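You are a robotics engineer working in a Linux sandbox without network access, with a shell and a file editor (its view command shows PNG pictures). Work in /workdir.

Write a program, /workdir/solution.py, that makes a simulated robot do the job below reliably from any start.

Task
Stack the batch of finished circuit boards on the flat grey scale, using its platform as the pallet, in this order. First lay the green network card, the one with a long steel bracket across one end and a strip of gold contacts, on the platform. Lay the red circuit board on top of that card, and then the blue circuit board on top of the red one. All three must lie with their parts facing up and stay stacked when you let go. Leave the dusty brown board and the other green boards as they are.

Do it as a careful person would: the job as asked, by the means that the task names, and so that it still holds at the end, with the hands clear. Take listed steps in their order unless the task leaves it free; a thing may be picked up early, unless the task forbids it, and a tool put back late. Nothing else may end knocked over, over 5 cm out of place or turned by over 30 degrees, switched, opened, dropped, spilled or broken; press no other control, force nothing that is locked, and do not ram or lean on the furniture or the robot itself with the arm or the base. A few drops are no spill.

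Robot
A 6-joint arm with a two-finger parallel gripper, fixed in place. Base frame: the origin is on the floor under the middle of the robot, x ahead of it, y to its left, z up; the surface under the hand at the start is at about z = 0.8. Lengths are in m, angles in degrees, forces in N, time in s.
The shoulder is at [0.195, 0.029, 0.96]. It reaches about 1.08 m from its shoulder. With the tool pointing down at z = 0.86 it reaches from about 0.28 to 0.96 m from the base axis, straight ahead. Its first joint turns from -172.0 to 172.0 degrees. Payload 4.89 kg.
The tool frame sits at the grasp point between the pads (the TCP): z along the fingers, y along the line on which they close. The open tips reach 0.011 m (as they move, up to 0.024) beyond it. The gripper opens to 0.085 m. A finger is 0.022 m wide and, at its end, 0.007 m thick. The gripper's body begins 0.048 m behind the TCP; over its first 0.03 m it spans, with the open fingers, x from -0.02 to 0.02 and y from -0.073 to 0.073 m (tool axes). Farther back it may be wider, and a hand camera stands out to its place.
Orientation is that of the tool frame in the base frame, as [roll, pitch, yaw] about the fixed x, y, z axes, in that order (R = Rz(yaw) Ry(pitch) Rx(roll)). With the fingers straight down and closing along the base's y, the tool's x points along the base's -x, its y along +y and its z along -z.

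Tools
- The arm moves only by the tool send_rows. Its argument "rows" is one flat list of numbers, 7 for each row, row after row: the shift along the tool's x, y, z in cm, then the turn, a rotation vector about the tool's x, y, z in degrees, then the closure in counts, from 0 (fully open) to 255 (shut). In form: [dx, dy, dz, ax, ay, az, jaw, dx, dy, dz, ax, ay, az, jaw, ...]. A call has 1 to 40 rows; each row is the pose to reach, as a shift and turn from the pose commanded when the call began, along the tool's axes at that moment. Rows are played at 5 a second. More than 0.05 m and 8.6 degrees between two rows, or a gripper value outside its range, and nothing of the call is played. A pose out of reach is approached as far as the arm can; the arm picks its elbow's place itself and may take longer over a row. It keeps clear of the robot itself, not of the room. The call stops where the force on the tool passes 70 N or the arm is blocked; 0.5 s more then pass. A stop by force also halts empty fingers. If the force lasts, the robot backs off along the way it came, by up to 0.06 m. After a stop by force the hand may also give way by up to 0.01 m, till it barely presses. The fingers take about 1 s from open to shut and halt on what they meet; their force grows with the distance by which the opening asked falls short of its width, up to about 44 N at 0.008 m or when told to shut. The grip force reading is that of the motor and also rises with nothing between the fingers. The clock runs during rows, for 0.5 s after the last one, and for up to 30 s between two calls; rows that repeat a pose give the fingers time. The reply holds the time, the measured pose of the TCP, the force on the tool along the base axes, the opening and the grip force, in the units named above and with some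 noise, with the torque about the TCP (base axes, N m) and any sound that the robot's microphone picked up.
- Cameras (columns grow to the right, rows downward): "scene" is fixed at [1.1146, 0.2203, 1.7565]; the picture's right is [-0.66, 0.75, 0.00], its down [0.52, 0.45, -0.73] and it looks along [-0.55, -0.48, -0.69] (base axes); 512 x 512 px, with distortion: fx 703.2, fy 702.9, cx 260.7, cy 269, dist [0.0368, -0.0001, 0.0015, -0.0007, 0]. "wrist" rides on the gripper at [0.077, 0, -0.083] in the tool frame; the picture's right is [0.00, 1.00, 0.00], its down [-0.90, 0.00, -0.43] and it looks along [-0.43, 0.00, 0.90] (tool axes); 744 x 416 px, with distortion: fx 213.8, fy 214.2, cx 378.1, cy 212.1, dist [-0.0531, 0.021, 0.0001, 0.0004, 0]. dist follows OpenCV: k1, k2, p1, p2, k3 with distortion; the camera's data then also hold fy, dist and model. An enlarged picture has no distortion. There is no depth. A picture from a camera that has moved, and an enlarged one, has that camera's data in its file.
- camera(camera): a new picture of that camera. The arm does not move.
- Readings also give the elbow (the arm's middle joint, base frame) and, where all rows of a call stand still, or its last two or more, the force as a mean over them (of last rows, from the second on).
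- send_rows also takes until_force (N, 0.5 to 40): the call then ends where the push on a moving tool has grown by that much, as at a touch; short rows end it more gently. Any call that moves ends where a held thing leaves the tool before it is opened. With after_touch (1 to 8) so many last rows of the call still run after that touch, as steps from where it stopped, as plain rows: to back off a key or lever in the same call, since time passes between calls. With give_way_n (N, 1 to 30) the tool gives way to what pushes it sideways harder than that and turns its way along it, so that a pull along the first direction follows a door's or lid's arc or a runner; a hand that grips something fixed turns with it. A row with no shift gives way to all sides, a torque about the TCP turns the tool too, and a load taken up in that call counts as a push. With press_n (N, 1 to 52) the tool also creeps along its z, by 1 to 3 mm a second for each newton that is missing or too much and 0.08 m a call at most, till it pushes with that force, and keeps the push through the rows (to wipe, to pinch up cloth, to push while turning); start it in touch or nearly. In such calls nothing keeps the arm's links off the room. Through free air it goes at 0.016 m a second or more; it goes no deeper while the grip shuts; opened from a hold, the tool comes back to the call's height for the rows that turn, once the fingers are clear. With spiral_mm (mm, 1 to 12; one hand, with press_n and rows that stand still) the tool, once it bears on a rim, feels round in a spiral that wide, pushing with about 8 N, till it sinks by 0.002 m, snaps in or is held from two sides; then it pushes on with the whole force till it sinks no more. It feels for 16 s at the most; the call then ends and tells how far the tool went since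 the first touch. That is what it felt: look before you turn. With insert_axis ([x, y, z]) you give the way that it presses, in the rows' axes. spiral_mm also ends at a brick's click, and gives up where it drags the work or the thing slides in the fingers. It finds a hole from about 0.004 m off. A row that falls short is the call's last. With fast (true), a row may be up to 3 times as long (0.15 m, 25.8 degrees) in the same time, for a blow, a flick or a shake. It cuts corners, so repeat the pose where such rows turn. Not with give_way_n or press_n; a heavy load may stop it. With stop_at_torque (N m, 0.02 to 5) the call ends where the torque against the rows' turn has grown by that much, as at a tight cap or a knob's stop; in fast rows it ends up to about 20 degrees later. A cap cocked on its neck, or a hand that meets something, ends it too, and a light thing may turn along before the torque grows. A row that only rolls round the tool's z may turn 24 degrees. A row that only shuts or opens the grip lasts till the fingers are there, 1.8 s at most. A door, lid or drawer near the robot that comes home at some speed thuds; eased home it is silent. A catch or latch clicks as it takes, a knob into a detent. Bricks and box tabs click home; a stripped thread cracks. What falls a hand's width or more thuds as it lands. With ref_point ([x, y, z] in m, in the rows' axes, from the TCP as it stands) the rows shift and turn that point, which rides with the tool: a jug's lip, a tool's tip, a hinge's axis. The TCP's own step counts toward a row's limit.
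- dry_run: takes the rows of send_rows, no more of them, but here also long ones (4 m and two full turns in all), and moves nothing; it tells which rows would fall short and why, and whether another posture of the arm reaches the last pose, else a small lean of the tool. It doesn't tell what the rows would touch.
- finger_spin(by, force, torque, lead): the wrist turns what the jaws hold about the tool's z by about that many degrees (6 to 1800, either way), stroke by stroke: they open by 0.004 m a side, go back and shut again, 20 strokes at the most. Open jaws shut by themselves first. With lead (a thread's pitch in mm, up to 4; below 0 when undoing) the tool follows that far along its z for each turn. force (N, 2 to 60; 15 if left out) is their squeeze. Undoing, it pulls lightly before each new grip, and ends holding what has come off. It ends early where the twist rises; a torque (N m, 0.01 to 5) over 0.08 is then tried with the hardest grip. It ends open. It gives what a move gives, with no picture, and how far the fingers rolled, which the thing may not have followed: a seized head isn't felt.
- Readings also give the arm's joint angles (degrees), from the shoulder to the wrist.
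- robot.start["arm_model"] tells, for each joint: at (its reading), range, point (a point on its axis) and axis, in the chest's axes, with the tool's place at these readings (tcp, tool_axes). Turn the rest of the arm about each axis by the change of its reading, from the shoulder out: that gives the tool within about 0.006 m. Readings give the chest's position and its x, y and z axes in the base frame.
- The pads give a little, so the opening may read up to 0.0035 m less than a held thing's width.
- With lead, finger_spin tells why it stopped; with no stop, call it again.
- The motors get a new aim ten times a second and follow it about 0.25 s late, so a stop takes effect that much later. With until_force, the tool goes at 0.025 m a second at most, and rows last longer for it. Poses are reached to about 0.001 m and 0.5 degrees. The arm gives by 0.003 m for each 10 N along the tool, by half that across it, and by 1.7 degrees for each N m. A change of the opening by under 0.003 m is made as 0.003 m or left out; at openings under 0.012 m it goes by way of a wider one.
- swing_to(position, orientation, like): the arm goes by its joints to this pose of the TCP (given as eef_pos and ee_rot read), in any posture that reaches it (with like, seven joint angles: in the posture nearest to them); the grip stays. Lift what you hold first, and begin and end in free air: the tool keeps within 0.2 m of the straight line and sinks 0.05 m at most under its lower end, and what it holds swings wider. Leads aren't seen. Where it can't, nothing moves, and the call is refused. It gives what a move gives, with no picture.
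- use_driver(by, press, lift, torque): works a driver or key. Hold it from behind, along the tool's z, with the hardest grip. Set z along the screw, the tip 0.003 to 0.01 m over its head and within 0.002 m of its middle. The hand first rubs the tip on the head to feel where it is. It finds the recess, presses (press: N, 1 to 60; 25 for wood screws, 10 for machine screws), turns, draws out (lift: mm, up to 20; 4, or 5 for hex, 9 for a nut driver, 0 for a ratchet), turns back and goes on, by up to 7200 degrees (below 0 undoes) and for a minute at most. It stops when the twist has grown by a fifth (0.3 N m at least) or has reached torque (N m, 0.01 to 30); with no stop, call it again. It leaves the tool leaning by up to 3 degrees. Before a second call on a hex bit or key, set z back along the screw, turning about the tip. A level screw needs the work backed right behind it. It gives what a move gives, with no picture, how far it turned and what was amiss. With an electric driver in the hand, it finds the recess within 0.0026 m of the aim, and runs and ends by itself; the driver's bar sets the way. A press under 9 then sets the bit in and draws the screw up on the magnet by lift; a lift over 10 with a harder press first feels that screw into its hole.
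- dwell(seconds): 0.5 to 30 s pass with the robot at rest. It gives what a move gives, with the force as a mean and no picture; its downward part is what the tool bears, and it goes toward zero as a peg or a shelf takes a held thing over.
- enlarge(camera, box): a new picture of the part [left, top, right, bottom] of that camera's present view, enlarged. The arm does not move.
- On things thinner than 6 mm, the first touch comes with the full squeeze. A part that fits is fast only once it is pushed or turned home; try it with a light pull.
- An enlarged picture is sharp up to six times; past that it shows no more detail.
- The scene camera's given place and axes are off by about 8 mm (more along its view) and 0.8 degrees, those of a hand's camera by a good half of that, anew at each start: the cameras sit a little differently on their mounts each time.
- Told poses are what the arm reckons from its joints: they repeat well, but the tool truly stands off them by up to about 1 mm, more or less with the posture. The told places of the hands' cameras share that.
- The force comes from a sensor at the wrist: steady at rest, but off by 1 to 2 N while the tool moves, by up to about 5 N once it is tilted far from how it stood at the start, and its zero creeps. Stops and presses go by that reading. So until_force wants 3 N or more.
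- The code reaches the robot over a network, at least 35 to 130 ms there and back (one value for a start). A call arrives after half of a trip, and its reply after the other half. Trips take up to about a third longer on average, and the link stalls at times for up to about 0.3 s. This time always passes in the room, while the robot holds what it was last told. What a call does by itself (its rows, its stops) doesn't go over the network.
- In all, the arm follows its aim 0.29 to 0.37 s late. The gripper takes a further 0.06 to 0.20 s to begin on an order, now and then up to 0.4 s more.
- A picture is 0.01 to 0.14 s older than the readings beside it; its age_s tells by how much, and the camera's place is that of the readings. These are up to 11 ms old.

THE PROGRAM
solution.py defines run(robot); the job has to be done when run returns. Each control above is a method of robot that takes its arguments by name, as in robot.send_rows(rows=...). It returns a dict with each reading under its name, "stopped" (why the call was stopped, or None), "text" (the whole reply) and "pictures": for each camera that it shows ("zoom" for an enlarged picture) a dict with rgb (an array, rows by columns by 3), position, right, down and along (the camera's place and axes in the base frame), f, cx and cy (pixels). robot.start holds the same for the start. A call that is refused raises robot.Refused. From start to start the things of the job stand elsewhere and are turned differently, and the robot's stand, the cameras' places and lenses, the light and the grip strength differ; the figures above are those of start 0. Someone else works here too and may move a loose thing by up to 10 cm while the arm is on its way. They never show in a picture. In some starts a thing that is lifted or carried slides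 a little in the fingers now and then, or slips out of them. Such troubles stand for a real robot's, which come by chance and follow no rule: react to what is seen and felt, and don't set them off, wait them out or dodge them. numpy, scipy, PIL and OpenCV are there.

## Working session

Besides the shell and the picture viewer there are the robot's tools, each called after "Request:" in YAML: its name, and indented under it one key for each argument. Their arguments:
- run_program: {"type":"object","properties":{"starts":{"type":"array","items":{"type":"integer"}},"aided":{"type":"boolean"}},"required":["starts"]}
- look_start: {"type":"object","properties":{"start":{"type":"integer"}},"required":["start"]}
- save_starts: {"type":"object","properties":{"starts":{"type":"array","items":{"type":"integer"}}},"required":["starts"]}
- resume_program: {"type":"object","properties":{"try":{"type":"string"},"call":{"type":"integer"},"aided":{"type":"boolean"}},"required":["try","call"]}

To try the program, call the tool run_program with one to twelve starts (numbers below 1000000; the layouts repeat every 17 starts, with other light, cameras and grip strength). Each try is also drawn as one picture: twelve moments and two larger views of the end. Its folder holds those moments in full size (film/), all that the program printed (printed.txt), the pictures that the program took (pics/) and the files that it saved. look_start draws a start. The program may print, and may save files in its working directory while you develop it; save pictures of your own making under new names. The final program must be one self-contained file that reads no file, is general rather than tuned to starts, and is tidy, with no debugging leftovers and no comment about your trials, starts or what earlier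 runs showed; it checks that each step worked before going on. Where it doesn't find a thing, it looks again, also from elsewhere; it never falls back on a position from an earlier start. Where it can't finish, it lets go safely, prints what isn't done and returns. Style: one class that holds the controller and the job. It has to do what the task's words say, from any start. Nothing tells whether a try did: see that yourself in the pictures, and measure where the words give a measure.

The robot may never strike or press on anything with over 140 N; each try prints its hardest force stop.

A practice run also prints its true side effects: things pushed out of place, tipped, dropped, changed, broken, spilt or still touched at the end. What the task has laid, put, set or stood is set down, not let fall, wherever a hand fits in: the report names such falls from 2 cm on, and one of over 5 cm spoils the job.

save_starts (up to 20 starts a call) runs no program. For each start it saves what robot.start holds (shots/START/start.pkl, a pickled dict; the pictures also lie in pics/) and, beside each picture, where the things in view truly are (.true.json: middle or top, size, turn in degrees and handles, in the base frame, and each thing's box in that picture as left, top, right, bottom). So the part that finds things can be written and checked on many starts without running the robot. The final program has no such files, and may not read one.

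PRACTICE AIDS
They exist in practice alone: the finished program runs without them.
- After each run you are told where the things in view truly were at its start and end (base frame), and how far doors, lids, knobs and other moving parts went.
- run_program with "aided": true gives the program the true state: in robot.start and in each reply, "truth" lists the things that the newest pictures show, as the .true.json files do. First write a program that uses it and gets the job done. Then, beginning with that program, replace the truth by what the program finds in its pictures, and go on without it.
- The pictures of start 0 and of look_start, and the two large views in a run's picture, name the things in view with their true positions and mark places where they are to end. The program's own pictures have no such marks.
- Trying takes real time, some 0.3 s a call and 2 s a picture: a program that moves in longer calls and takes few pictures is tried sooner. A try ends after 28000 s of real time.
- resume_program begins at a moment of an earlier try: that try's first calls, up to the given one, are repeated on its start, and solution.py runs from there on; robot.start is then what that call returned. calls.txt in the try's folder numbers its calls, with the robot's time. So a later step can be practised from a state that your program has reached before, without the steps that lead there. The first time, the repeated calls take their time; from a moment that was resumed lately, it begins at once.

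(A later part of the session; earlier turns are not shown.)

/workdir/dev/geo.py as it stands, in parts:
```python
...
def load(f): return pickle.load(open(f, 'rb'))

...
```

Request:
run_program:
  starts: [102,103,104,105,106,107,108,109,110,111,112,113]

```text
start 102: the program ran to its end; ended at 271 s after 116 calls; force stops 0; side effects: none; picture: runs/024_start102/film.png
truly, at the start (base frame, m): network card middle [0.82, -0.385, 0.811], turned -137.0 degrees; parts scale pan top [0.494, -0.239, 0.818], turned -135.0 degrees; donor board middle [0.178, -0.592, 0.805], turned 75.0 degrees; blue circuit board middle [0.447, -0.721, 0.805], turned 131.0 degrees; parts scale tare button middle [0.381, -0.204, 0.819], slid to -0.0 (shut 0.0, open 0.002); parts scale middle [0.481, -0.226, 0.809], turned -135.0 degrees; cell contact slider middle [0.453, -0.537, 0.839], slid to 0.0 (shut 0.0, open 0.007); cell tester load key middle [0.431, -0.585, 0.828], slid to -0.0 (shut 0.0, open 0.002); cell tester middle [0.456, -0.576, 0.821], turned -135.0 degrees; red wire middle [0.647, -0.388, 0.803]; blue wire middle [0.643, -0.404, 0.804]; aa battery middle [0.377, -0.627, 0.807], turned -45.0 degrees; tin signal modulator middle [0.661, -0.368, 0.813], turned -143.0 degrees; orange wire middle [0.652, -0.392, 0.805]; black wire middle [0.65, -0.414, 0.808]; black wire middle [0.657, -0.404, 0.807]
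truly, at the end (base frame, m): network card middle [0.493, -0.246, 0.827], turned 45.0 degrees; parts scale pan top [0.494, -0.239, 0.818], turned -135.0 degrees; donor board middle [0.487, -0.225, 0.836], turned -46.0 degrees; blue circuit board middle [0.486, -0.225, 0.846], turned 134.0 degrees; parts scale middle [0.481, -0.226, 0.809], turned -135.0 degrees; parts scale tare button middle [0.381, -0.204, 0.819], slid to -0.0 (shut 0.0, open 0.002); tin signal modulator middle [0.661, -0.368, 0.813], turned -143.0 degrees; red wire middle [0.647, -0.388, 0.803]; orange wire middle [0.652, -0.392, 0.805]; 20-pin memory chip marked 006 middle [0.71, -0.285, 0.805], turned -147.0 degrees; blue wire middle [0.643, -0.404, 0.804]; black wire middle [0.657, -0.404, 0.807]; 20-pin memory chip marked 005 middle [0.717, -0.293, 0.805], turned -157.0 degrees; black wire middle [0.65, -0.414, 0.808]; 16-pin memory chip middle [0.724, -0.305, 0.805], turned -143.0 degrees; slot cover middle [0.72, -0.335, 0.805], turned -104.0 degrees
truly, parts that move: parts scale tare button slides from 0 (shut) to 2 (open) mm: -0 at the start, -0 to -0 on the way, -0 at the end; cell contact slider slides from 0 (shut) to 7 (open) mm: 0 at the start, 0 to 0 on the way, 0 at the end; cell tester load key slides from 0 (shut) to 2 (open) mm: -0 at the start, -0 to -0 on the way, -0 at the end; board preheater power switch slides from 0 (shut) to 12 (open) mm: 0 at the start, 0 to 0 on the way, 0 at the end; fume fan power switch slides from 0 (shut) to 12 (open) mm: 0 at the start, 0 to 0 on the way, 0 at the end; sprung cell contact slides from 0 (shut) to 4 (open) mm: -0 at the start, -0 to -0 on the way, -0 at the end; fan rotor turns from 0 (shut) to 360 (open) degrees: -0 at the start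, -0 to -0 on the way, -0 at the end
The network card lies on the scale.
The red board slipped out of the fingers.
The red board lies on the network card.
The blue board lies on the red board.

start 103: the program ran to its end; ended at 238 s after 96 calls; force stops 0; side effects: none; picture: runs/024_start103/film.png
truly, at the start (base frame, m): network card middle [0.785, -0.42, 0.811], turned -137.0 degrees; parts scale pan top [0.458, -0.274, 0.818], turned -135.0 degrees; donor board middle [0.173, -0.436, 0.805], turned 49.0 degrees; blue circuit board middle [0.407, -0.75, 0.805], turned 141.0 degrees; tin signal modulator middle [0.626, -0.403, 0.813], turned -143.0 degrees; red wire middle [0.611, -0.423, 0.803]; orange wire middle [0.617, -0.428, 0.805]; blue wire middle [0.608, -0.439, 0.804]; black wire middle [0.614, -0.45, 0.808]; black wire middle [0.622, -0.44, 0.807]; parts scale middle [0.446, -0.262, 0.809], turned -135.0 degrees; nylon socket middle [0.671, -0.422, 0.809], turned -133.0 degrees; 20-pin memory chip marked 006 middle [0.675, -0.32, 0.805], turned -147.0 degrees; 20-pin memory chip marked 005 middle [0.682, -0.329, 0.805], turned -157.0 degrees; small zip bag middle [0.685, -0.399, 0.803], turned -134.0 degrees; 16-pin memory chip middle [0.689, -0.341, 0.805], turned -143.0 degrees
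truly, at the end (base frame, m): network card middle [0.457, -0.284, 0.827], turned 46.0 degrees; parts scale pan top [0.458, -0.274, 0.818], turned -135.0 degrees; donor board middle [0.451, -0.264, 0.836], turned -45.0 degrees; blue circuit board middle [0.451, -0.264, 0.846], turned 135.0 degrees; parts scale middle [0.446, -0.262, 0.809], turned -135.0 degrees; parts scale tare button middle [0.346, -0.24, 0.819], slid to -0.0 (shut 0.0, open 0.002); tin signal modulator middle [0.626, -0.403, 0.813], turned -143.0 degrees; red wire middle [0.611, -0.423, 0.803]; orange wire middle [0.617, -0.428, 0.805]; 20-pin memory chip marked 006 middle [0.675, -0.32, 0.805], turned -147.0 degrees; blue wire middle [0.608, -0.439, 0.804]; black wire middle [0.622, -0.44, 0.807]; 20-pin memory chip marked 005 middle [0.682, -0.329, 0.805], turned -157.0 degrees; black wire middle [0.614, -0.45, 0.808]; 16-pin memory chip middle [0.689, -0.341, 0.805], turned -143.0 degrees; slot cover middle [0.685, -0.371, 0.805], turned -104.0 degrees
truly, parts that move: cell contact slider slides from 0 (shut) to 7 (open) mm: 0 at the start, 0 to 0 on the way, 0 at the end; cell tester load key slides from 0 (shut) to 2 (open) mm: -0 at the start, -0 to -0 on the way, -0 at the end; sprung cell contact slides from 0 (shut) to 4 (open) mm: -0 at the start, -0 to -0 on the way, -0 at the end; parts scale tare button slides from 0 (shut) to 2 (open) mm: -0 at the start, -0 to -0 on the way, -0 at the end; board preheater power switch slides from 0 (shut) to 12 (open) mm: 0 at the start, 0 to 0 on the way, 0 at the end; fume fan power switch slides from 0 (shut) to 12 (open) mm: 0 at the start, 0 to 0 on the way, 0 at the end
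The network card lies on the scale.
The red board lies on the network card.
The blue board lies on the red board.

start 104: the program ran to its end; ended at 285 s after 120 calls; force stops 0; side effects: none; picture: runs/024_start104/film.png
truly, at the start (base frame, m): network card middle [0.82, -0.385, 0.811], turned -137.0 degrees; parts scale pan top [0.494, -0.239, 0.818], turned -135.0 degrees; donor board middle [0.126, -0.508, 0.805], turned 63.0 degrees; blue circuit board middle [0.428, -0.745, 0.805], turned 158.0 degrees; parts scale tare button middle [0.381, -0.204, 0.819], slid to -0.0 (shut 0.0, open 0.002); parts scale middle [0.481, -0.226, 0.809], turned -135.0 degrees; cell contact slider middle [0.453, -0.537, 0.839], slid to 0.0 (shut 0.0, open 0.007); tin signal modulator middle [0.661, -0.368, 0.813], turned -143.0 degrees; red wire middle [0.647, -0.388, 0.803]; blue wire middle [0.643, -0.404, 0.804]; orange wire middle [0.652, -0.392, 0.805]; black wire middle [0.65, -0.414, 0.808]; black wire middle [0.657, -0.404, 0.807]; 20-pin memory chip marked 006 middle [0.71, -0.285, 0.805], turned -147.0 degrees; 20-pin memory chip marked 005 middle [0.717, -0.293, 0.805], turned -157.0 degrees; 16-pin memory chip middle [0.724, -0.305, 0.805], turned -143.0 degrees
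truly, at the end (base frame, m): network card middle [0.493, -0.246, 0.827], turned 45.0 degrees; parts scale pan top [0.494, -0.239, 0.818], turned -135.0 degrees; donor board middle [0.488, -0.226, 0.836], turned -45.0 degrees; blue circuit board middle [0.486, -0.229, 0.846], turned 134.0 degrees; parts scale middle [0.481, -0.226, 0.809], turned -135.0 degrees; parts scale tare button middle [0.381, -0.204, 0.819], slid to -0.0 (shut 0.0, open 0.002); tin signal modulator middle [0.661, -0.368, 0.813], turned -143.0 degrees; red wire middle [0.647, -0.388, 0.803]; orange wire middle [0.652, -0.392, 0.805]; 20-pin memory chip marked 006 middle [0.71, -0.285, 0.805], turned -147.0 degrees; blue wire middle [0.643, -0.404, 0.804]; 20-pin memory chip marked 005 middle [0.717, -0.293, 0.805], turned -157.0 degrees; black wire middle [0.657, -0.404, 0.807]; black wire middle [0.65, -0.414, 0.808]; 16-pin memory chip middle [0.724, -0.305, 0.805], turned -143.0 degrees; slot cover middle [0.72, -0.335, 0.805], turned -104.0 degrees
truly, parts that move: parts scale tare button slides from 0 (shut) to 2 (open) mm: -0 at the start, -0 to -0 on the way, -0 at the end; cell contact slider slides from 0 (shut) to 7 (open) mm: 0 at the start, 0 to 0 on the way, 0 at the end; cell tester load key slides from 0 (shut) to 2 (open) mm: -0 at the start, -0 to -0 on the way, -0 at the end; board preheater power switch slides from 0 (shut) to 12 (open) mm: 0 at the start, 0 to 0 on the way, 0 at the end; fan rotor turns from 0 (shut) to 360 (open) degrees: -0 at the start, -0 to -0 on the way, -0 at the end; sprung cell contact slides from 0 (shut) to 4 (open) mm: -0 at the start, -0 to -0 on the way, -0 at the end; fume fan power switch slides from 0 (shut) to 12 (open) mm: 0 at the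 start, 0 to 0 on the way, 0 at the end
The network card lies on the scale.
The red board slipped out of the fingers.
The red board lies on the network card.
The blue board lies on the red board.

start 105: the program ran to its end; ended at 243 s after 98 calls; force stops 0; side effects: none; picture: runs/024_start105/film.png
truly, at the start (base frame, m): network card middle [0.82, -0.385, 0.811], turned -137.0 degrees; parts scale pan top [0.494, -0.239, 0.818], turned -135.0 degrees; donor board middle [0.268, -0.373, 0.805], turned 137.0 degrees; blue circuit board middle [0.424, -0.717, 0.805], turned 156.0 degrees; parts scale tare button middle [0.381, -0.204, 0.819], slid to -0.0 (shut 0.0, open 0.002); cell contact slider middle [0.453, -0.537, 0.839], slid to 0.0 (shut 0.0, open 0.007); parts scale middle [0.481, -0.226, 0.809], turned -135.0 degrees; cell tester load key middle [0.431, -0.585, 0.828], slid to -0.0 (shut 0.0, open 0.002); cell tester middle [0.456, -0.576, 0.821], turned -135.0 degrees; aa battery middle [0.377, -0.627, 0.807], turned -45.0 degrees; aa battery middle [0.358, -0.647, 0.807], turned -45.0 degrees; aa battery middle [0.338, -0.667, 0.807], turned -45.0 degrees
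truly, at the end (base frame, m): network card middle [0.495, -0.24, 0.827], turned 46.0 degrees; parts scale pan top [0.494, -0.239, 0.818], turned -135.0 degrees; donor board middle [0.489, -0.219, 0.836], turned -45.0 degrees; blue circuit board middle [0.488, -0.22, 0.846], turned 135.0 degrees; parts scale middle [0.481, -0.226, 0.809], turned -135.0 degrees; parts scale tare button middle [0.381, -0.204, 0.819], slid to -0.0 (shut 0.0, open 0.002); tin signal modulator middle [0.661, -0.368, 0.813], turned -143.0 degrees; red wire middle [0.646, -0.388, 0.803]; 20-pin memory chip marked 006 middle [0.71, -0.285, 0.805], turned -147.0 degrees; orange wire middle [0.652, -0.392, 0.805]; blue wire middle [0.643, -0.404, 0.804]; 20-pin memory chip marked 005 middle [0.717, -0.293, 0.805], turned -157.0 degrees; black wire middle [0.657, -0.405, 0.807]; black wire middle [0.65, -0.414, 0.808]; 16-pin memory chip middle [0.724, -0.306, 0.805], turned -143.0 degrees; slot cover middle [0.72, -0.336, 0.805], turned -104.0 degrees
truly, parts that move: parts scale tare button slides from 0 (shut) to 2 (open) mm: -0 at the start, -0 to -0 on the way, -0 at the end; cell contact slider slides from 0 (shut) to 7 (open) mm: 0 at the start, 0 to 0 on the way, 0 at the end; cell tester load key slides from 0 (shut) to 2 (open) mm: -0 at the start, -0 to -0 on the way, -0 at the end; board preheater power switch slides from 0 (shut) to 12 (open) mm: 0 at the start, 0 to 0 on the way, 0 at the end; sprung cell contact slides from 0 (shut) to 4 (open) mm: -0 at the start, -0 to -0 on the way, -0 at the end; fume fan power switch slides from 0 (shut) to 12 (open) mm: 0 at the start, 0 to 0 on the way, 0 at the end
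The network card lies on the scale.
The red board lies on the network card.
The blue board lies on the red board.

start 106: the program ran to its end; ended at 238 s after 96 calls; force stops 0; side effects: none; picture: runs/024_start106/film.png
truly, at the start (base frame, m): network card middle [0.749, -0.385, 0.811], turned -137.0 degrees; parts scale pan top [0.423, -0.239, 0.818], turned -135.0 degrees; donor board middle [0.12, -0.514, 0.805], turned 77.0 degrees; blue circuit board middle [0.359, -0.725, 0.805], turned -25.0 degrees; parts scale middle [0.41, -0.226, 0.809], turned -135.0 degrees; edge connector adapter middle [0.673, -0.246, 0.804], turned -140.0 degrees; jumper board middle [0.731, -0.212, 0.811], turned -118.0 degrees; 20-pin memory chip marked 006 middle [0.64, -0.285, 0.805], turned -147.0 degrees; 20-pin memory chip marked 005 middle [0.646, -0.293, 0.805], turned -157.0 degrees; clear relay middle [0.7, -0.287, 0.812], turned -128.0 degrees; 16-pin memory chip middle [0.654, -0.305, 0.805], turned -143.0 degrees; parts scale tare button middle [0.31, -0.204, 0.819], slid to -0.0 (shut 0.0, open 0.002); slot cover middle [0.65, -0.335, 0.805], turned -104.0 degrees; tin signal modulator middle [0.591, -0.368, 0.813], turned -143.0 degrees; nylon plug middle [0.681, -0.334, 0.808], turned -111.0 degrees; printer port bracket middle [0.781, -0.247, 0.813], turned -127.0 degrees
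truly, at the end (base frame, m): network card middle [0.422, -0.245, 0.827], turned 46.0 degrees; parts scale pan top [0.423, -0.239, 0.818], turned -135.0 degrees; donor board middle [0.417, -0.224, 0.836], turned -44.0 degrees; blue circuit board middle [0.417, -0.224, 0.846], turned 136.0 degrees; parts scale middle [0.41, -0.226, 0.809], turned -135.0 degrees; parts scale tare button middle [0.31, -0.204, 0.819], slid to -0.0 (shut 0.0, open 0.002); tin signal modulator middle [0.591, -0.368, 0.813], turned -143.0 degrees; red wire middle [0.576, -0.388, 0.803]; 20-pin memory chip marked 006 middle [0.64, -0.285, 0.805], turned -147.0 degrees; orange wire middle [0.582, -0.392, 0.805]; blue wire middle [0.573, -0.404, 0.804]; 20-pin memory chip marked 005 middle [0.646, -0.293, 0.805], turned -157.0 degrees; black wire middle [0.586, -0.404, 0.807]; black wire middle [0.579, -0.414, 0.808]; 16-pin memory chip middle [0.654, -0.305, 0.805], turned -143.0 degrees; slot cover middle [0.65, -0.335, 0.805], turned -104.0 degrees
truly, parts that move: parts scale tare button slides from 0 (shut) to 2 (open) mm: -0 at the start, -0 to -0 on the way, -0 at the end; cell contact slider slides from 0 (shut) to 7 (open) mm: 0 at the start, 0 to 0 on the way, 0 at the end; cell tester load key slides from 0 (shut) to 2 (open) mm: -0 at the start, -0 to -0 on the way, -0 at the end; sprung cell contact slides from 0 (shut) to 4 (open) mm: -0 at the start, -0 to -0 on the way, -0 at the end; board preheater power switch slides from 0 (shut) to 12 (open) mm: 0 at the start, 0 to 0 on the way, 0 at the end; fume fan power switch slides from 0 (shut) to 12 (open) mm: 0 at the start, 0 to 0 on the way, 0 at the end
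The network card lies on the scale.
The red board lies on the network card.
The blue board lies on the red board.

start 107: the program ran to its end; ended at 278 s after 122 calls; force stops 0; side effects: none; picture: runs/024_start107/film.png
truly, at the start (base frame, m): network card middle [0.82, -0.385, 0.811], turned -137.0 degrees; parts scale pan top [0.494, -0.239, 0.818], turned -135.0 degrees; donor board middle [0.285, -0.366, 0.805], turned -81.0 degrees; blue circuit board middle [0.435, -0.739, 0.805], turned -135.0 degrees; parts scale middle [0.481, -0.226, 0.809], turned -135.0 degrees; parts scale tare button middle [0.381, -0.204, 0.819], slid to -0.0 (shut 0.0, open 0.002); edge connector adapter middle [0.743, -0.246, 0.804], turned -140.0 degrees; 20-pin memory chip marked 006 middle [0.71, -0.285, 0.805], turned -147.0 degrees; 20-pin memory chip marked 005 middle [0.717, -0.293, 0.805], turned -157.0 degrees; jumper board middle [0.802, -0.212, 0.811], turned -118.0 degrees; 16-pin memory chip middle [0.724, -0.305, 0.805], turned -143.0 degrees; clear relay middle [0.771, -0.287, 0.812], turned -128.0 degrees; tin signal modulator middle [0.661, -0.368, 0.813], turned -143.0 degrees; slot cover middle [0.72, -0.335, 0.805], turned -104.0 degrees; red wire middle [0.647, -0.388, 0.803]; orange wire middle [0.652, -0.392, 0.805]
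truly, at the end (base frame, m): network card middle [0.493, -0.245, 0.827], turned 45.0 degrees; parts scale pan top [0.494, -0.239, 0.818], turned -135.0 degrees; donor board middle [0.487, -0.225, 0.836], turned -45.0 degrees; blue circuit board middle [0.484, -0.229, 0.846], turned 135.0 degrees; parts scale middle [0.481, -0.226, 0.809], turned -135.0 degrees; parts scale tare button middle [0.381, -0.204, 0.819], slid to -0.0 (shut 0.0, open 0.002); tin signal modulator middle [0.661, -0.368, 0.813], turned -143.0 degrees; red wire middle [0.647, -0.388, 0.803]; orange wire middle [0.652, -0.392, 0.805]; 20-pin memory chip marked 006 middle [0.71, -0.285, 0.805], turned -147.0 degrees; blue wire middle [0.643, -0.404, 0.804]; 20-pin memory chip marked 005 middle [0.717, -0.293, 0.805], turned -157.0 degrees; black wire middle [0.657, -0.404, 0.807]; black wire middle [0.65, -0.414, 0.808]; 16-pin memory chip middle [0.724, -0.305, 0.805], turned -143.0 degrees; slot cover middle [0.72, -0.335, 0.805], turned -104.0 degrees
truly, parts that move: parts scale tare button slides from 0 (shut) to 2 (open) mm: -0 at the start, -0 to -0 on the way, -0 at the end; cell tester load key slides from 0 (shut) to 2 (open) mm: -0 at the start, -0 to -0 on the way, -0 at the end; cell contact slider slides from 0 (shut) to 7 (open) mm: 0 at the start, 0 to 0 on the way, 0 at the end; board preheater power switch slides from 0 (shut) to 12 (open) mm: 0 at the start, 0 to 0 on the way, 0 at the end; fan rotor turns from 0 (shut) to 360 (open) degrees: -0 at the start, -0 to -0 on the way, -0 at the end; sprung cell contact slides from 0 (shut) to 4 (open) mm: -0 at the start, -0 to -0 on the way, -0 at the end; fume fan power switch slides from 0 (shut) to 12 (open) mm: 0 at the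 start, 0 to 0 on the way, 0 at the end
The network card lies on the scale.
The red board lies on the network card.
The blue board lies on the red board.

start 108: the program ran to its end; ended at 248 s after 98 calls; force stops 0; side effects: none; picture: runs/024_start108/film.png
truly, at the start (base frame, m): network card middle [0.785, -0.42, 0.811], turned -137.0 degrees; parts scale pan top [0.458, -0.274, 0.818], turned -135.0 degrees; donor board middle [0.286, -0.541, 0.805], turned -71.0 degrees; blue circuit board middle [0.39, -0.778, 0.805], turned -34.0 degrees; parts scale tare button middle [0.346, -0.24, 0.819], slid to -0.0 (shut 0.0, open 0.002)
truly, at the end (base frame, m): network card middle [0.457, -0.284, 0.827], turned 46.0 degrees; parts scale pan top [0.458, -0.274, 0.818], turned -135.0 degrees; donor board middle [0.451, -0.264, 0.836], turned -45.0 degrees; blue circuit board middle [0.451, -0.264, 0.846], turned 135.0 degrees; parts scale middle [0.446, -0.262, 0.809], turned -135.0 degrees; parts scale tare button middle [0.346, -0.24, 0.819], slid to -0.0 (shut 0.0, open 0.002); tin signal modulator middle [0.626, -0.403, 0.813], turned -143.0 degrees; red wire middle [0.611, -0.423, 0.803]; orange wire middle [0.617, -0.428, 0.805]; blue wire middle [0.608, -0.439, 0.804]; 20-pin memory chip marked 006 middle [0.675, -0.32, 0.805], turned -147.0 degrees; black wire middle [0.622, -0.44, 0.807]; black wire middle [0.614, -0.45, 0.808]; 20-pin memory chip marked 005 middle [0.682, -0.329, 0.805], turned -157.0 degrees; 16-pin memory chip middle [0.689, -0.341, 0.805], turned -143.0 degrees; slot cover middle [0.685, -0.371, 0.805], turned -104.0 degrees
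truly, parts that move: parts scale tare button slides from 0 (shut) to 2 (open) mm: -0 at the start, -0 to -0 on the way, -0 at the end; cell contact slider slides from 0 (shut) to 7 (open) mm: 0 at the start, 0 to 0 on the way, 0 at the end; cell tester load key slides from 0 (shut) to 2 (open) mm: -0 at the start, -0 to -0 on the way, -0 at the end; board preheater power switch slides from 0 (shut) to 12 (open) mm: 0 at the start, 0 to 0 on the way, 0 at the end; sprung cell contact slides from 0 (shut) to 4 (open) mm: -0 at the start, -0 to -0 on the way, -0 at the end; fume fan power switch slides from 0 (shut) to 12 (open) mm: 0 at the start, 0 to 0 on the way, 0 at the end
The network card lies on the scale.
The red board lies on the network card.
The blue board lies on the red board.

start 109: the program ran to its end; ended at 230 s after 96 calls; force stops 0; side effects: none; picture: runs/024_start109/film.png
truly, at the start (base frame, m): network card middle [0.82, -0.385, 0.811], turned -137.0 degrees; parts scale pan top [0.494, -0.239, 0.818], turned -135.0 degrees; donor board middle [0.359, -0.431, 0.805], turned -32.0 degrees; blue circuit board middle [0.435, -0.739, 0.805], turned -135.0 degrees; parts scale tare button middle [0.381, -0.204, 0.819], slid to -0.0 (shut 0.0, open 0.002); parts scale middle [0.481, -0.226, 0.809], turned -135.0 degrees; tin signal modulator middle [0.661, -0.368, 0.813], turned -143.0 degrees; red wire middle [0.647, -0.388, 0.803]; cell contact slider middle [0.453, -0.537, 0.839], slid to 0.0 (shut 0.0, open 0.007); orange wire middle [0.652, -0.392, 0.805]; blue wire middle [0.643, -0.404, 0.804]; 20-pin memory chip marked 006 middle [0.71, -0.285, 0.805], turned -147.0 degrees; black wire middle [0.657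, -0.404, 0.807]; black wire middle [0.65, -0.414, 0.808]; 20-pin memory chip marked 005 middle [0.717, -0.293, 0.805], turned -157.0 degrees; 16-pin memory chip middle [0.724, -0.305, 0.805], turned -143.0 degrees
truly, at the end (base frame, m): network card middle [0.493, -0.245, 0.827], turned 45.0 degrees; parts scale pan top [0.494, -0.239, 0.818], turned -135.0 degrees; donor board middle [0.487, -0.224, 0.836], turned -45.0 degrees; blue circuit board middle [0.487, -0.225, 0.846], turned 135.0 degrees; parts scale middle [0.481, -0.226, 0.809], turned -135.0 degrees; parts scale tare button middle [0.381, -0.204, 0.819], slid to -0.0 (shut 0.0, open 0.002); tin signal modulator middle [0.661, -0.368, 0.813], turned -143.0 degrees; red wire middle [0.647, -0.388, 0.803]; orange wire middle [0.652, -0.392, 0.805]; 20-pin memory chip marked 006 middle [0.71, -0.285, 0.805], turned -147.0 degrees; blue wire middle [0.643, -0.404, 0.804]; 20-pin memory chip marked 005 middle [0.717, -0.293, 0.805], turned -157.0 degrees; black wire middle [0.657, -0.404, 0.807]; black wire middle [0.65, -0.414, 0.808]; 16-pin memory chip middle [0.724, -0.305, 0.805], turned -143.0 degrees; slot cover middle [0.72, -0.335, 0.805], turned -104.0 degrees
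truly, parts that move: parts scale tare button slides from 0 (shut) to 2 (open) mm: -0 at the start, -0 to -0 on the way, -0 at the end; cell contact slider slides from 0 (shut) to 7 (open) mm: 0 at the start, 0 to 0 on the way, 0 at the end; cell tester load key slides from 0 (shut) to 2 (open) mm: -0 at the start, -0 to -0 on the way, -0 at the end; board preheater power switch slides from 0 (shut) to 12 (open) mm: 0 at the start, 0 to 0 on the way, 0 at the end; fan rotor turns from 0 (shut) to 360 (open) degrees: -0 at the start, -0 to -0 on the way, -0 at the end; sprung cell contact slides from 0 (shut) to 4 (open) mm: -0 at the start, -0 to -0 on the way, -0 at the end
The network card lies on the scale.
The red board lies on the network card.
The blue board lies on the red board.

start 110: the program ran to its end; ended at 366 s after 170 calls; force stops 0; side effects: wire plug was pushed out of place; picture: runs/024_start110/film.png
truly, at the start (base frame, m): network card middle [0.82, -0.385, 0.811], turned -137.0 degrees; parts scale pan top [0.494, -0.239, 0.818], turned -135.0 degrees; donor board middle [0.253, -0.402, 0.805], turned -157.0 degrees; blue circuit board middle [0.608, -0.569, 0.805], turned 146.0 degrees; parts scale middle [0.481, -0.226, 0.809], turned -135.0 degrees; parts scale tare button middle [0.381, -0.204, 0.819], slid to -0.0 (shut 0.0, open 0.002); 20-pin memory chip marked 006 middle [0.71, -0.285, 0.805], turned -147.0 degrees; edge connector adapter middle [0.743, -0.246, 0.804], turned -140.0 degrees; 20-pin memory chip marked 005 middle [0.717, -0.293, 0.805], turned -157.0 degrees; 16-pin memory chip middle [0.724, -0.305, 0.805], turned -143.0 degrees; tin signal modulator middle [0.661, -0.368, 0.813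], turned -143.0 degrees; jumper board middle [0.802, -0.212, 0.811], turned -118.0 degrees; red wire middle [0.647, -0.388, 0.803]; clear relay middle [0.771, -0.287, 0.812], turned -128.0 degrees; slot cover middle [0.72, -0.335, 0.805], turned -104.0 degrees; orange wire middle [0.652, -0.392, 0.805]
truly, at the end (base frame, m): network card middle [0.494, -0.245, 0.827], turned 46.0 degrees; parts scale pan top [0.494, -0.239, 0.818], turned -135.0 degrees; donor board middle [0.488, -0.224, 0.836], turned -44.0 degrees; blue circuit board middle [0.488, -0.225, 0.846], turned 135.0 degrees; parts scale middle [0.481, -0.226, 0.809], turned -135.0 degrees; parts scale tare button middle [0.381, -0.204, 0.819], slid to -0.0 (shut 0.0, open 0.002); tin signal modulator middle [0.661, -0.368, 0.813], turned -143.0 degrees; red wire middle [0.646, -0.388, 0.803]; orange wire middle [0.652, -0.392, 0.805]; 20-pin memory chip marked 006 middle [0.71, -0.285, 0.805], turned -147.0 degrees; blue wire middle [0.643, -0.404, 0.804]; 20-pin memory chip marked 005 middle [0.717, -0.293, 0.805], turned -157.0 degrees; black wire middle [0.657, -0.405, 0.807]; black wire middle [0.648, -0.415, 0.808]; 16-pin memory chip middle [0.724, -0.305, 0.805], turned -143.0 degrees; slot cover middle [0.72, -0.335, 0.805], turned -104.0 degrees
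truly, parts that move: parts scale tare button slides from 0 (shut) to 2 (open) mm: -0 at the start, -0 to -0 on the way, -0 at the end; cell tester load key slides from 0 (shut) to 2 (open) mm: -0 at the start, -0 to -0 on the way, -0 at the end; cell contact slider slides from 0 (shut) to 7 (open) mm: 0 at the start, 0 to 0 on the way, 0 at the end; board preheater power switch slides from 0 (shut) to 12 (open) mm: 0 at the start, 0 to 0 on the way, 0 at the end; fan rotor turns from 0 (shut) to 360 (open) degrees: -0 at the start, -0 to -0 on the way, -0 at the end; fume fan power switch slides from 0 (shut) to 12 (open) mm: 0 at the start, 0 to 0 on the way, 0 at the end; sprung cell contact slides from 0 (shut) to 4 (open) mm: -0 at the start, -0 to -0 on the way, -0 at the end
The network card slipped out of the fingers.
The network card slipped out of the fingers.
The network card slipped out of the fingers.
The network card lies on the scale.
The red board lies on the network card.
The blue board slipped out of the fingers.
The blue board lies on the red board.

start 111: the program ran to its end; ended at 304 s after 141 calls; force stops 0; side effects: none; picture: runs/024_start111/film.png
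truly, at the start (base frame, m): network card middle [0.82, -0.314, 0.811], turned -137.0 degrees; parts scale pan top [0.494, -0.168, 0.818], turned -135.0 degrees; donor board middle [0.282, -0.452, 0.805], turned 9.0 degrees; blue circuit board middle [0.435, -0.668, 0.805], turned -135.0 degrees; parts scale middle [0.481, -0.155, 0.809], turned -135.0 degrees; parts scale tare button middle [0.381, -0.134, 0.819], slid to -0.0 (shut 0.0, open 0.002); 20-pin memory chip marked 006 middle [0.71, -0.214, 0.805], turned -147.0 degrees; tin signal modulator middle [0.661, -0.297, 0.813], turned -143.0 degrees; 20-pin memory chip marked 005 middle [0.717, -0.223, 0.805], turned -157.0 degrees; edge connector adapter middle [0.743, -0.175, 0.804], turned -140.0 degrees; 16-pin memory chip middle [0.724, -0.235, 0.805], turned -143.0 degrees; red wire middle [0.647, -0.317, 0.803]; orange wire middle [0.652, -0.321, 0.805]; slot cover middle [0.72, -0.265, 0.805], turned -104.0 degrees; blue wire middle [0.643, -0.333, 0.804]; clear relay middle [0.771, -0.216, 0.812], turned -128.0 degrees
truly, at the end (base frame, m): network card middle [0.492, -0.174, 0.827], turned 45.0 degrees; parts scale pan top [0.494, -0.168, 0.818], turned -135.0 degrees; donor board middle [0.486, -0.154, 0.836], turned -46.0 degrees; blue circuit board middle [0.486, -0.154, 0.846], turned 134.0 degrees; parts scale middle [0.481, -0.155, 0.809], turned -135.0 degrees; parts scale tare button middle [0.381, -0.134, 0.819], slid to -0.0 (shut 0.0, open 0.002); tin signal modulator middle [0.661, -0.297, 0.813], turned -143.0 degrees; red wire middle [0.647, -0.317, 0.803]; orange wire middle [0.652, -0.321, 0.805]; 20-pin memory chip marked 006 middle [0.71, -0.214, 0.805], turned -147.0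 degrees; blue wire middle [0.643, -0.333, 0.804]; 20-pin memory chip marked 005 middle [0.717, -0.223, 0.805], turned -157.0 degrees; black wire middle [0.657, -0.334, 0.807]; black wire middle [0.65, -0.343, 0.808]; 16-pin memory chip middle [0.724, -0.235, 0.805], turned -143.0 degrees; slot cover middle [0.72, -0.265, 0.805], turned -104.0 degrees
truly, parts that move: parts scale tare button slides from 0 (shut) to 2 (open) mm: -0 at the start, -0 to -0 on the way, -0 at the end; cell tester load key slides from 0 (shut) to 2 (open) mm: -0 at the start, -0 to -0 on the way, -0 at the end; cell contact slider slides from 0 (shut) to 7 (open) mm: 0 at the start, 0 to 0 on the way, 0 at the end; fan rotor turns from 0 (shut) to 360 (open) degrees: -0 at the start, -0 to -0 on the way, -0 at the end; fume fan power switch slides from 0 (shut) to 12 (open) mm: 0 at the start, 0 to 0 on the way, 0 at the end; board preheater power switch slides from 0 (shut) to 12 (open) mm: 0 at the start, 0 to 0 on the way, 0 at the end; sprung cell contact slides from 0 (shut) to 4 (open) mm: -0 at the start, -0 to -0 on the way, -0 at the end
The network card slipped out of the fingers.
The network card lies on the scale.
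The red board lies on the network card.
The blue board slipped out of the fingers.
The blue board lies on the red board.

start 112: the program ran to its end; ended at 405 s after 221 calls; force stops 0; side effects: none; picture: runs/024_start112/film.png
truly, at the start (base frame, m): network card middle [0.855, -0.35, 0.811], turned -137.0 degrees; parts scale pan top [0.529, -0.204, 0.818], turned -135.0 degrees; donor board middle [0.156, -0.431, 0.805], turned -89.0 degrees; blue circuit board middle [0.452, -0.66, 0.805], turned 42.0 degrees; parts scale tare button middle [0.417, -0.169, 0.819], slid to -0.0 (shut 0.0, open 0.002); parts scale middle [0.516, -0.191, 0.809], turned -135.0 degrees; tin signal modulator middle [0.697, -0.333, 0.813], turned -143.0 degrees; red wire middle [0.682, -0.352, 0.803]; 20-pin memory chip marked 006 middle [0.746, -0.25, 0.805], turned -147.0 degrees; orange wire middle [0.688, -0.357, 0.805]; blue wire middle [0.679, -0.368, 0.804]; cell contact slider middle [0.489, -0.501, 0.839], slid to 0.0 (shut 0.0, open 0.007); 20-pin memory chip marked 005 middle [0.752, -0.258, 0.805], turned -157.0 degrees; black wire middle [0.692, -0.369, 0.807]; black wire middle [0.685, -0.379, 0.808]
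truly, at the end (base frame, m): network card middle [0.529, -0.207, 0.827], turned 45.0 degrees; parts scale pan top [0.529, -0.204, 0.818], turned -135.0 degrees; donor board middle [0.523, -0.186, 0.836], turned -45.0 degrees; blue circuit board middle [0.52, -0.189, 0.846], turned 134.0 degrees; parts scale middle [0.516, -0.191, 0.809], turned -135.0 degrees; parts scale tare button middle [0.417, -0.169, 0.819], slid to -0.0 (shut 0.0, open 0.002); tin signal modulator middle [0.697, -0.333, 0.813], turned -143.0 degrees; red wire middle [0.682, -0.352, 0.803]; 20-pin memory chip marked 006 middle [0.746, -0.25, 0.805], turned -147.0 degrees; orange wire middle [0.688, -0.357, 0.805]; blue wire middle [0.679, -0.368, 0.804]; 20-pin memory chip marked 005 middle [0.752, -0.258, 0.805], turned -157.0 degrees; black wire middle [0.692, -0.369, 0.807]; black wire middle [0.685, -0.379, 0.808]; 16-pin memory chip middle [0.76, -0.27, 0.805], turned -143.0 degrees; slot cover middle [0.756, -0.3, 0.805], turned -104.0 degrees
truly, parts that move: parts scale tare button slides from 0 (shut) to 2 (open) mm: -0 at the start, -0 to -0 on the way, -0 at the end; cell contact slider slides from 0 (shut) to 7 (open) mm: 0 at the start, 0 to 0 on the way, 0 at the end; cell tester load key slides from 0 (shut) to 2 (open) mm: -0 at the start, -0 to -0 on the way, -0 at the end; fan rotor turns from 0 (shut) to 360 (open) degrees: -0 at the start, -0 to -0 on the way, -0 at the end; board preheater power switch slides from 0 (shut) to 12 (open) mm: 0 at the start, 0 to 0 on the way, 0 at the end; fume fan power switch slides from 0 (shut) to 12 (open) mm: 0 at the start, 0 to 0 on the way, 0 at the end
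The network card lies on the scale.
The red board slipped out of the fingers.
The red board slipped out of the fingers.
The network card needs another look.
The network card lies on the scale.
The red board lies on the network card.
The blue board slipped out of the fingers.
The blue board slipped out of the fingers.
The blue board lies on the red board.

start 113: the program ran to its end; ended at 273 s after 107 calls; force stops 0; side effects: none; picture: runs/024_start113/film.png
truly, at the start (base frame, m): network card middle [0.855, -0.42, 0.811], turned -137.0 degrees; parts scale pan top [0.529, -0.274, 0.818], turned -135.0 degrees; donor board middle [0.192, -0.606, 0.805], turned 113.0 degrees; blue circuit board middle [0.468, -0.731, 0.805], turned 137.0 degrees; cell contact slider middle [0.489, -0.572, 0.839], slid to 0.0 (shut 0.0, open 0.007); cell tester load key middle [0.466, -0.62, 0.828], slid to -0.0 (shut 0.0, open 0.002); cell tester middle [0.492, -0.612, 0.821], turned -135.0 degrees; aa battery middle [0.413, -0.662, 0.807], turned -45.0 degrees; aa battery middle [0.393, -0.682, 0.807], turned -45.0 degrees; aa battery middle [0.373, -0.702, 0.807], turned -45.0 degrees; parts scale tare button middle [0.417, -0.24, 0.819], slid to -0.0 (shut 0.0, open 0.002); parts scale middle [0.516, -0.262, 0.809], turned -135.0 degrees; used cell box middle [0.579, -0.689, 0.821], turned -135.0 degrees; blue wire middle [0.679, -0.439, 0.804]; black wire middle [0.685, -0.45, 0.808]; red wire middle [0.682, -0.423, 0.803]
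truly, at the end (base frame, m): network card middle [0.528, -0.28, 0.827], turned 46.0 degrees; parts scale pan top [0.529, -0.274, 0.818], turned -135.0 degrees; donor board middle [0.523, -0.26, 0.836], turned -44.0 degrees; blue circuit board middle [0.523, -0.26, 0.846], turned 136.0 degrees; parts scale middle [0.516, -0.262, 0.809], turned -135.0 degrees; parts scale tare button middle [0.417, -0.24, 0.819], slid to -0.0 (shut 0.0, open 0.002); tin signal modulator middle [0.697, -0.403, 0.813], turned -143.0 degrees; red wire middle [0.682, -0.423, 0.803]; 20-pin memory chip marked 006 middle [0.746, -0.32, 0.805], turned -147.0 degrees; orange wire middle [0.688, -0.428, 0.805]; blue wire middle [0.679, -0.439, 0.804]; 20-pin memory chip marked 005 middle [0.752, -0.329, 0.805], turned -157.0 degrees; black wire middle [0.692, -0.44, 0.807]; black wire middle [0.685, -0.45, 0.808]; 16-pin memory chip middle [0.76, -0.341, 0.805], turned -143.0 degrees; slot cover middle [0.756, -0.371, 0.805], turned -104.0 degrees
truly, parts that move: cell contact slider slides from 0 (shut) to 7 (open) mm: 0 at the start, 0 to 0 on the way, 0 at the end; cell tester load key slides from 0 (shut) to 2 (open) mm: -0 at the start, -0 to -0 on the way, -0 at the end; parts scale tare button slides from 0 (shut) to 2 (open) mm: -0 at the start, -0 to -0 on the way, -0 at the end; board preheater power switch slides from 0 (shut) to 12 (open) mm: 0 at the start, 0 to 0 on the way, 0 at the end; sprung cell contact slides from 0 (shut) to 4 (open) mm: -0 at the start, -0 to -0 on the way, -0 at the end; fume fan power switch slides from 0 (shut) to 12 (open) mm: 0 at the start, 0 to 0 on the way, 0 at the end
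The network card lies on the scale.
The red board lies on the network card.
The blue board lies on the red board.
```

View /workdir/runs/024_start110/film.png

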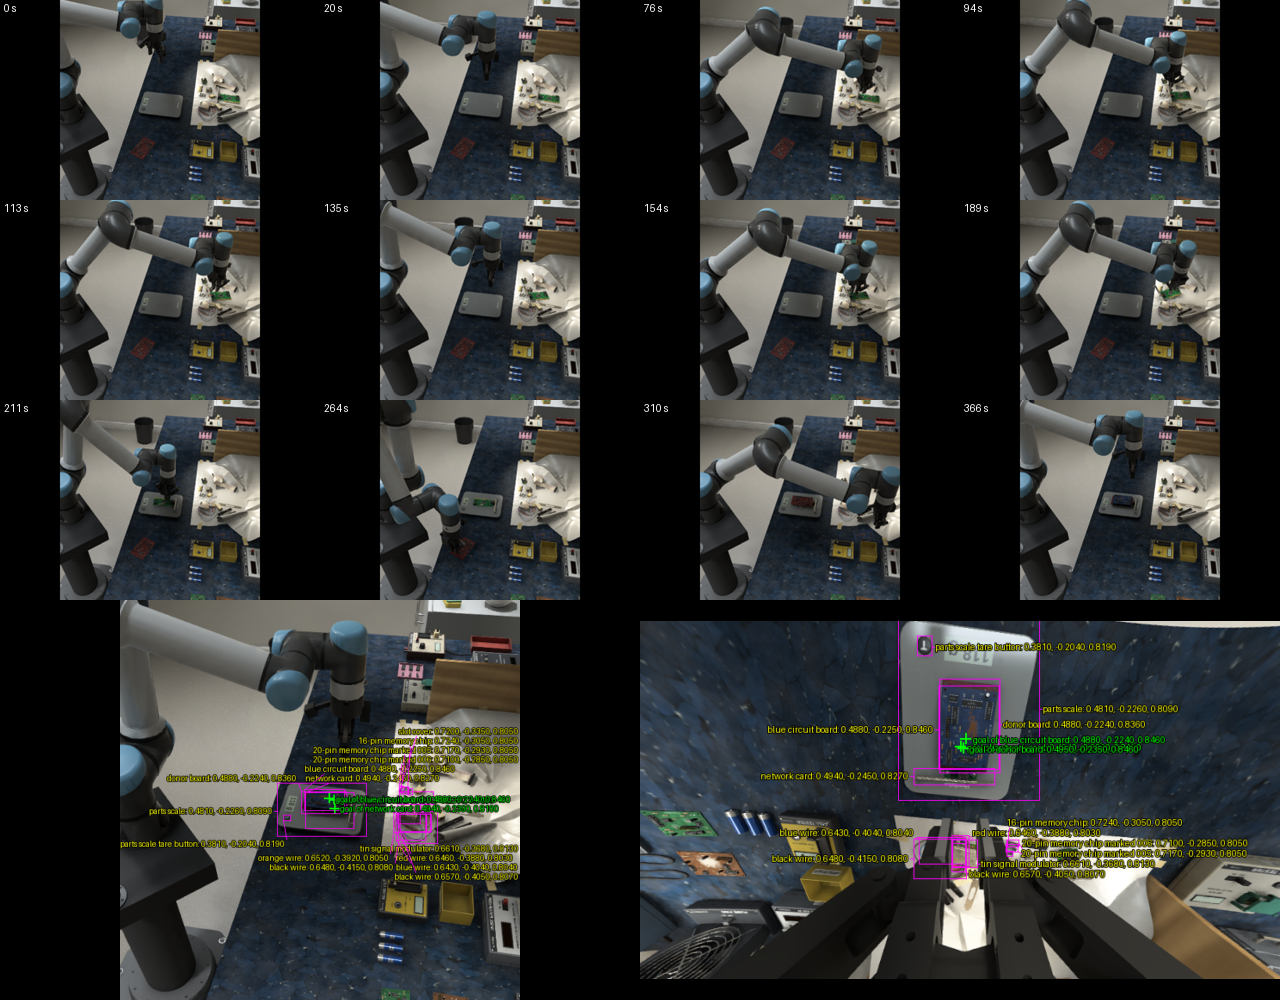

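```bash
cd /workdir && ls runs/024_start110 runs/024_start110/pics | head -90; sed -n 20,95p runs/024_start110/calls.txt | cut -c1-170; cat dev/data.py
```

```text
runs/024_start110:
calls.txt
film
film.png
pics
printed.txt
solution.py

runs/024_start110/pics:
000_scene.json
000_scene.png
000_wrist.json
000_wrist.png
004_wrist.json
004_wrist.png
006_wrist.json
006_wrist.png
009_wrist.json
009_wrist.png
011_wrist.json
011_wrist.png
014_wrist.json
014_wrist.png
016_wrist.json
016_wrist.png
019_wrist.json
019_wrist.png
023_wrist.json
023_wrist.png
028_wrist.json
028_wrist.png
034_wrist.json
034_wrist.png
036_wrist.json
036_wrist.png
044_wrist.json
044_wrist.png
046_wrist.json
046_wrist.png
049_wrist.json
049_wrist.png
054_wrist.json
054_wrist.png
058_wrist.json
058_wrist.png
066_wrist.json
066_wrist.png
068_wrist.json
068_wrist.png
073_wrist.json
073_wrist.png
078_wrist.json
078_wrist.png
080_wrist.json
080_wrist.png
087_wrist.json
087_wrist.png
089_wrist.json
089_wrist.png
092_wrist.json
092_wrist.png
094_wrist.json
094_wrist.png
099_wrist.json
099_wrist.png
103_wrist.json
103_wrist.png
106_wrist.json
106_wrist.png
109_wrist.json
109_wrist.png
111_wrist.json
111_wrist.png
114_wrist.json
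114_wrist.png
120_wrist.json
120_wrist.png
123_wrist.json
123_wrist.png
127_wrist.json
127_wrist.png
131_wrist.json
131_wrist.png
137_wrist.json
137_wrist.png
139_wrist.json
139_wrist.png
142_wrist.json
142_wrist.png
144_wrist.json
20 81.0 s send_rows
21 83.2 s send_rows
22 83.3 s camera
23 84.8 s send_rows
24 87.0 s send_rows
25 88.4 s send_rows
26 90.0 s send_rows
27 90.0 s camera
28 92.2 s send_rows
29 92.3 s camera
30 94.4 s send_rows
31 95.5 s send_rows
32 96.9 s send_rows
33 98.5 s send_rows
34 102.9 s send_rows
35 103.0 s camera
36 107.6 s send_rows
37 107.7 s camera
38 113.3 s send_rows
39 113.4 s camera
40 115.4 s send_rows
41 117.2 s send_rows
42 119.3 s send_rows
43 119.4 s camera
44 121.0 s send_rows
45 123.2 s send_rows
46 124.8 s send_rows
47 124.9 s camera
48 126.7 s send_rows
49 128.1 s send_rows
50 129.6 s send_rows
51 134.6 s send_rows
52 135.6 s send_rows
53 135.7 s camera
54 140.5 s send_rows
55 140.6 s camera
56 146.1 s send_rows
57 147.8 s send_rows
58 150.0 s send_rows
59 150.1 s camera
60 151.7 s send_rows
61 154.0 s send_rows
62 155.6 s send_rows
63 155.7 s camera
64 157.7 s send_rows
65 157.8 s camera
66 160.5 s send_rows
67 161.8 s send_rows
68 163.1 s send_rows
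69 164.7 s send_rows
70 168.3 s send_rows
71 168.4 s camera
72 171.2 s send_rows
73 171.3 s camera
74 177.9 s send_rows
75 178.0 s camera
76 186.9 s send_rows
77 187.0 s camera
78 188.9 s send_rows
79 190.7 s send_rows
80 192.9 s send_rows
81 193.0 s camera
82 194.5 s send_rows
83 196.9 s send_rows
84 198.4 s send_rows
85 198.5 s camera
86 200.3 s send_rows
87 200.4 s camera
88 205.5 s send_rows
89 207.7 s send_rows
90 207.8 s camera
91 209.3 s send_rows
92 209.5 s camera
93 211.1 s send_rows
94 211.2 s camera
95 212.7 s send_rows
import pickle, glob, json, sys, time
sys.path.insert(0,'/workdir/dev')
from vision import *
NAMES={'scale':'parts scale','network card':'network card','red board':'donor board','blue board':'blue circuit board'}
def true_pose(thing, t):
    yaw=t['yaw']+(90 if thing in (SCALE,CARD) else 0) if False else t['yaw']+(90 if thing['name'] in ('scale','network card') else 0)
    z={'scale':818,'network card':805.8}.get(thing['name'],801.6)
    return level(t['centre'][0]*1000,t['centre'][1]*1000,z,yaw)
def load_run(d):
    v=pickle.load(open(d+'/views.pkl','rb'))
    views=[make_view(x[1]) for x in v]; T={}
    for x in v: T.update({t['name']:t for t in x[2]})
    return views,T,v
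def err(W,Tr):
    o=inverse(Tr)@W; return np.round(np.r_[o[:3,3],turn_of(o)],1)
np.set_printoptions(suppress=True,linewidth=200)
def pair(th,view,W,step=0.25,m=8,gain=1.0):
    b=bounds_of(th,m); step*=th['grain']
    eye=carry(inverse(W),view['camera'][:3,3])
    d=render(th,eye,b,step); p,vis=sample(view,carry(W,lattice(b,step)))
    p=np.clip(p*gain,0,255)*(0.5+0.5*vis[...,None])
    return np.uint8(p[::-1]),np.uint8(d[::-1,:,:3]+(1-d[::-1,:,3:])*90)
def show(rows,name='/tmp/v/a.png'):
    def pad(a,h,w): 
        o=np.zeros((h,w,3),np.uint8); o[:a.shape[0],:a.shape[1]]=a; return o
    R=[np.hstack([pad(a,max(x.shape[0] for x in r),a.shape[1]) for a in r]) for r in rows]
    cv2.imwrite(name,np.vstack([pad(r,r.shape[0],max(x.shape[1] for x in R)) for r in R])[...,::-1])
def cal_run(d):
    views,T,raw=load_run(d); C=np.load(d+'/C.npy')
    for v in views: v['camera']=v['camera']@C
    return views,T
def run_views(d):
    st=pickle.load(open(d+'/state.pkl','rb')); fs=sorted(glob.glob(d+'/pics/*_wrist.png'),key=lambda f:int(f.split('/')[-1].split('_')[0]))[1:]
    out={}
    for i,(v,f) in enumerate(zip(st['views'],fs)):
        v=dict(v); v['rgb']=cv2.imread(f)[...,::-1].copy()
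        if i<6: v['camera']=v['camera']@st['C']
        v['mask']=np.zeros(v['rgb'].shape[:2],np.uint8); v['mask'][2:-2,2:-2]=1
        cv2.fillPoly(v['mask'],[np.int32(FINGERS*v['focal']+v['centre'])],0); out[v['id']]=v
    return out,st
```

```bash
cd /workdir && mkdir -p /tmp/v && cat > /tmp/m.py <<'E'
import cv2,sys,numpy as np,json
d=sys.argv[1]; ids=sys.argv[2:]
ims=[]
for i in ids:
    im=cv2.imread(f'{d}/pics/{int(i):03d}_wrist.png'); j=json.load(open(f'{d}/pics/{int(i):03d}_wrist.json'))
    cv2.putText(im,i+' '+str(np.round(np.array(j['position'])*1000).astype(int)),(5,20),0,0.6,(0,255,255),2); ims.append(im)
while len(ims)%2: ims.append(ims[0]*0)
cv2.imwrite('/tmp/v/a.png',np.vstack([np.hstack(ims[k:k+2]) for k in range(0,len(ims),2)]))
E
python /tmp/m.py runs/024_start110 19 34 36 44 46 49; cp /tmp/v/a.png /tmp/v/b.png; python /tmp/m.py runs/024_start110 54 58 66 68 73 78
```

```text
(no output)
```

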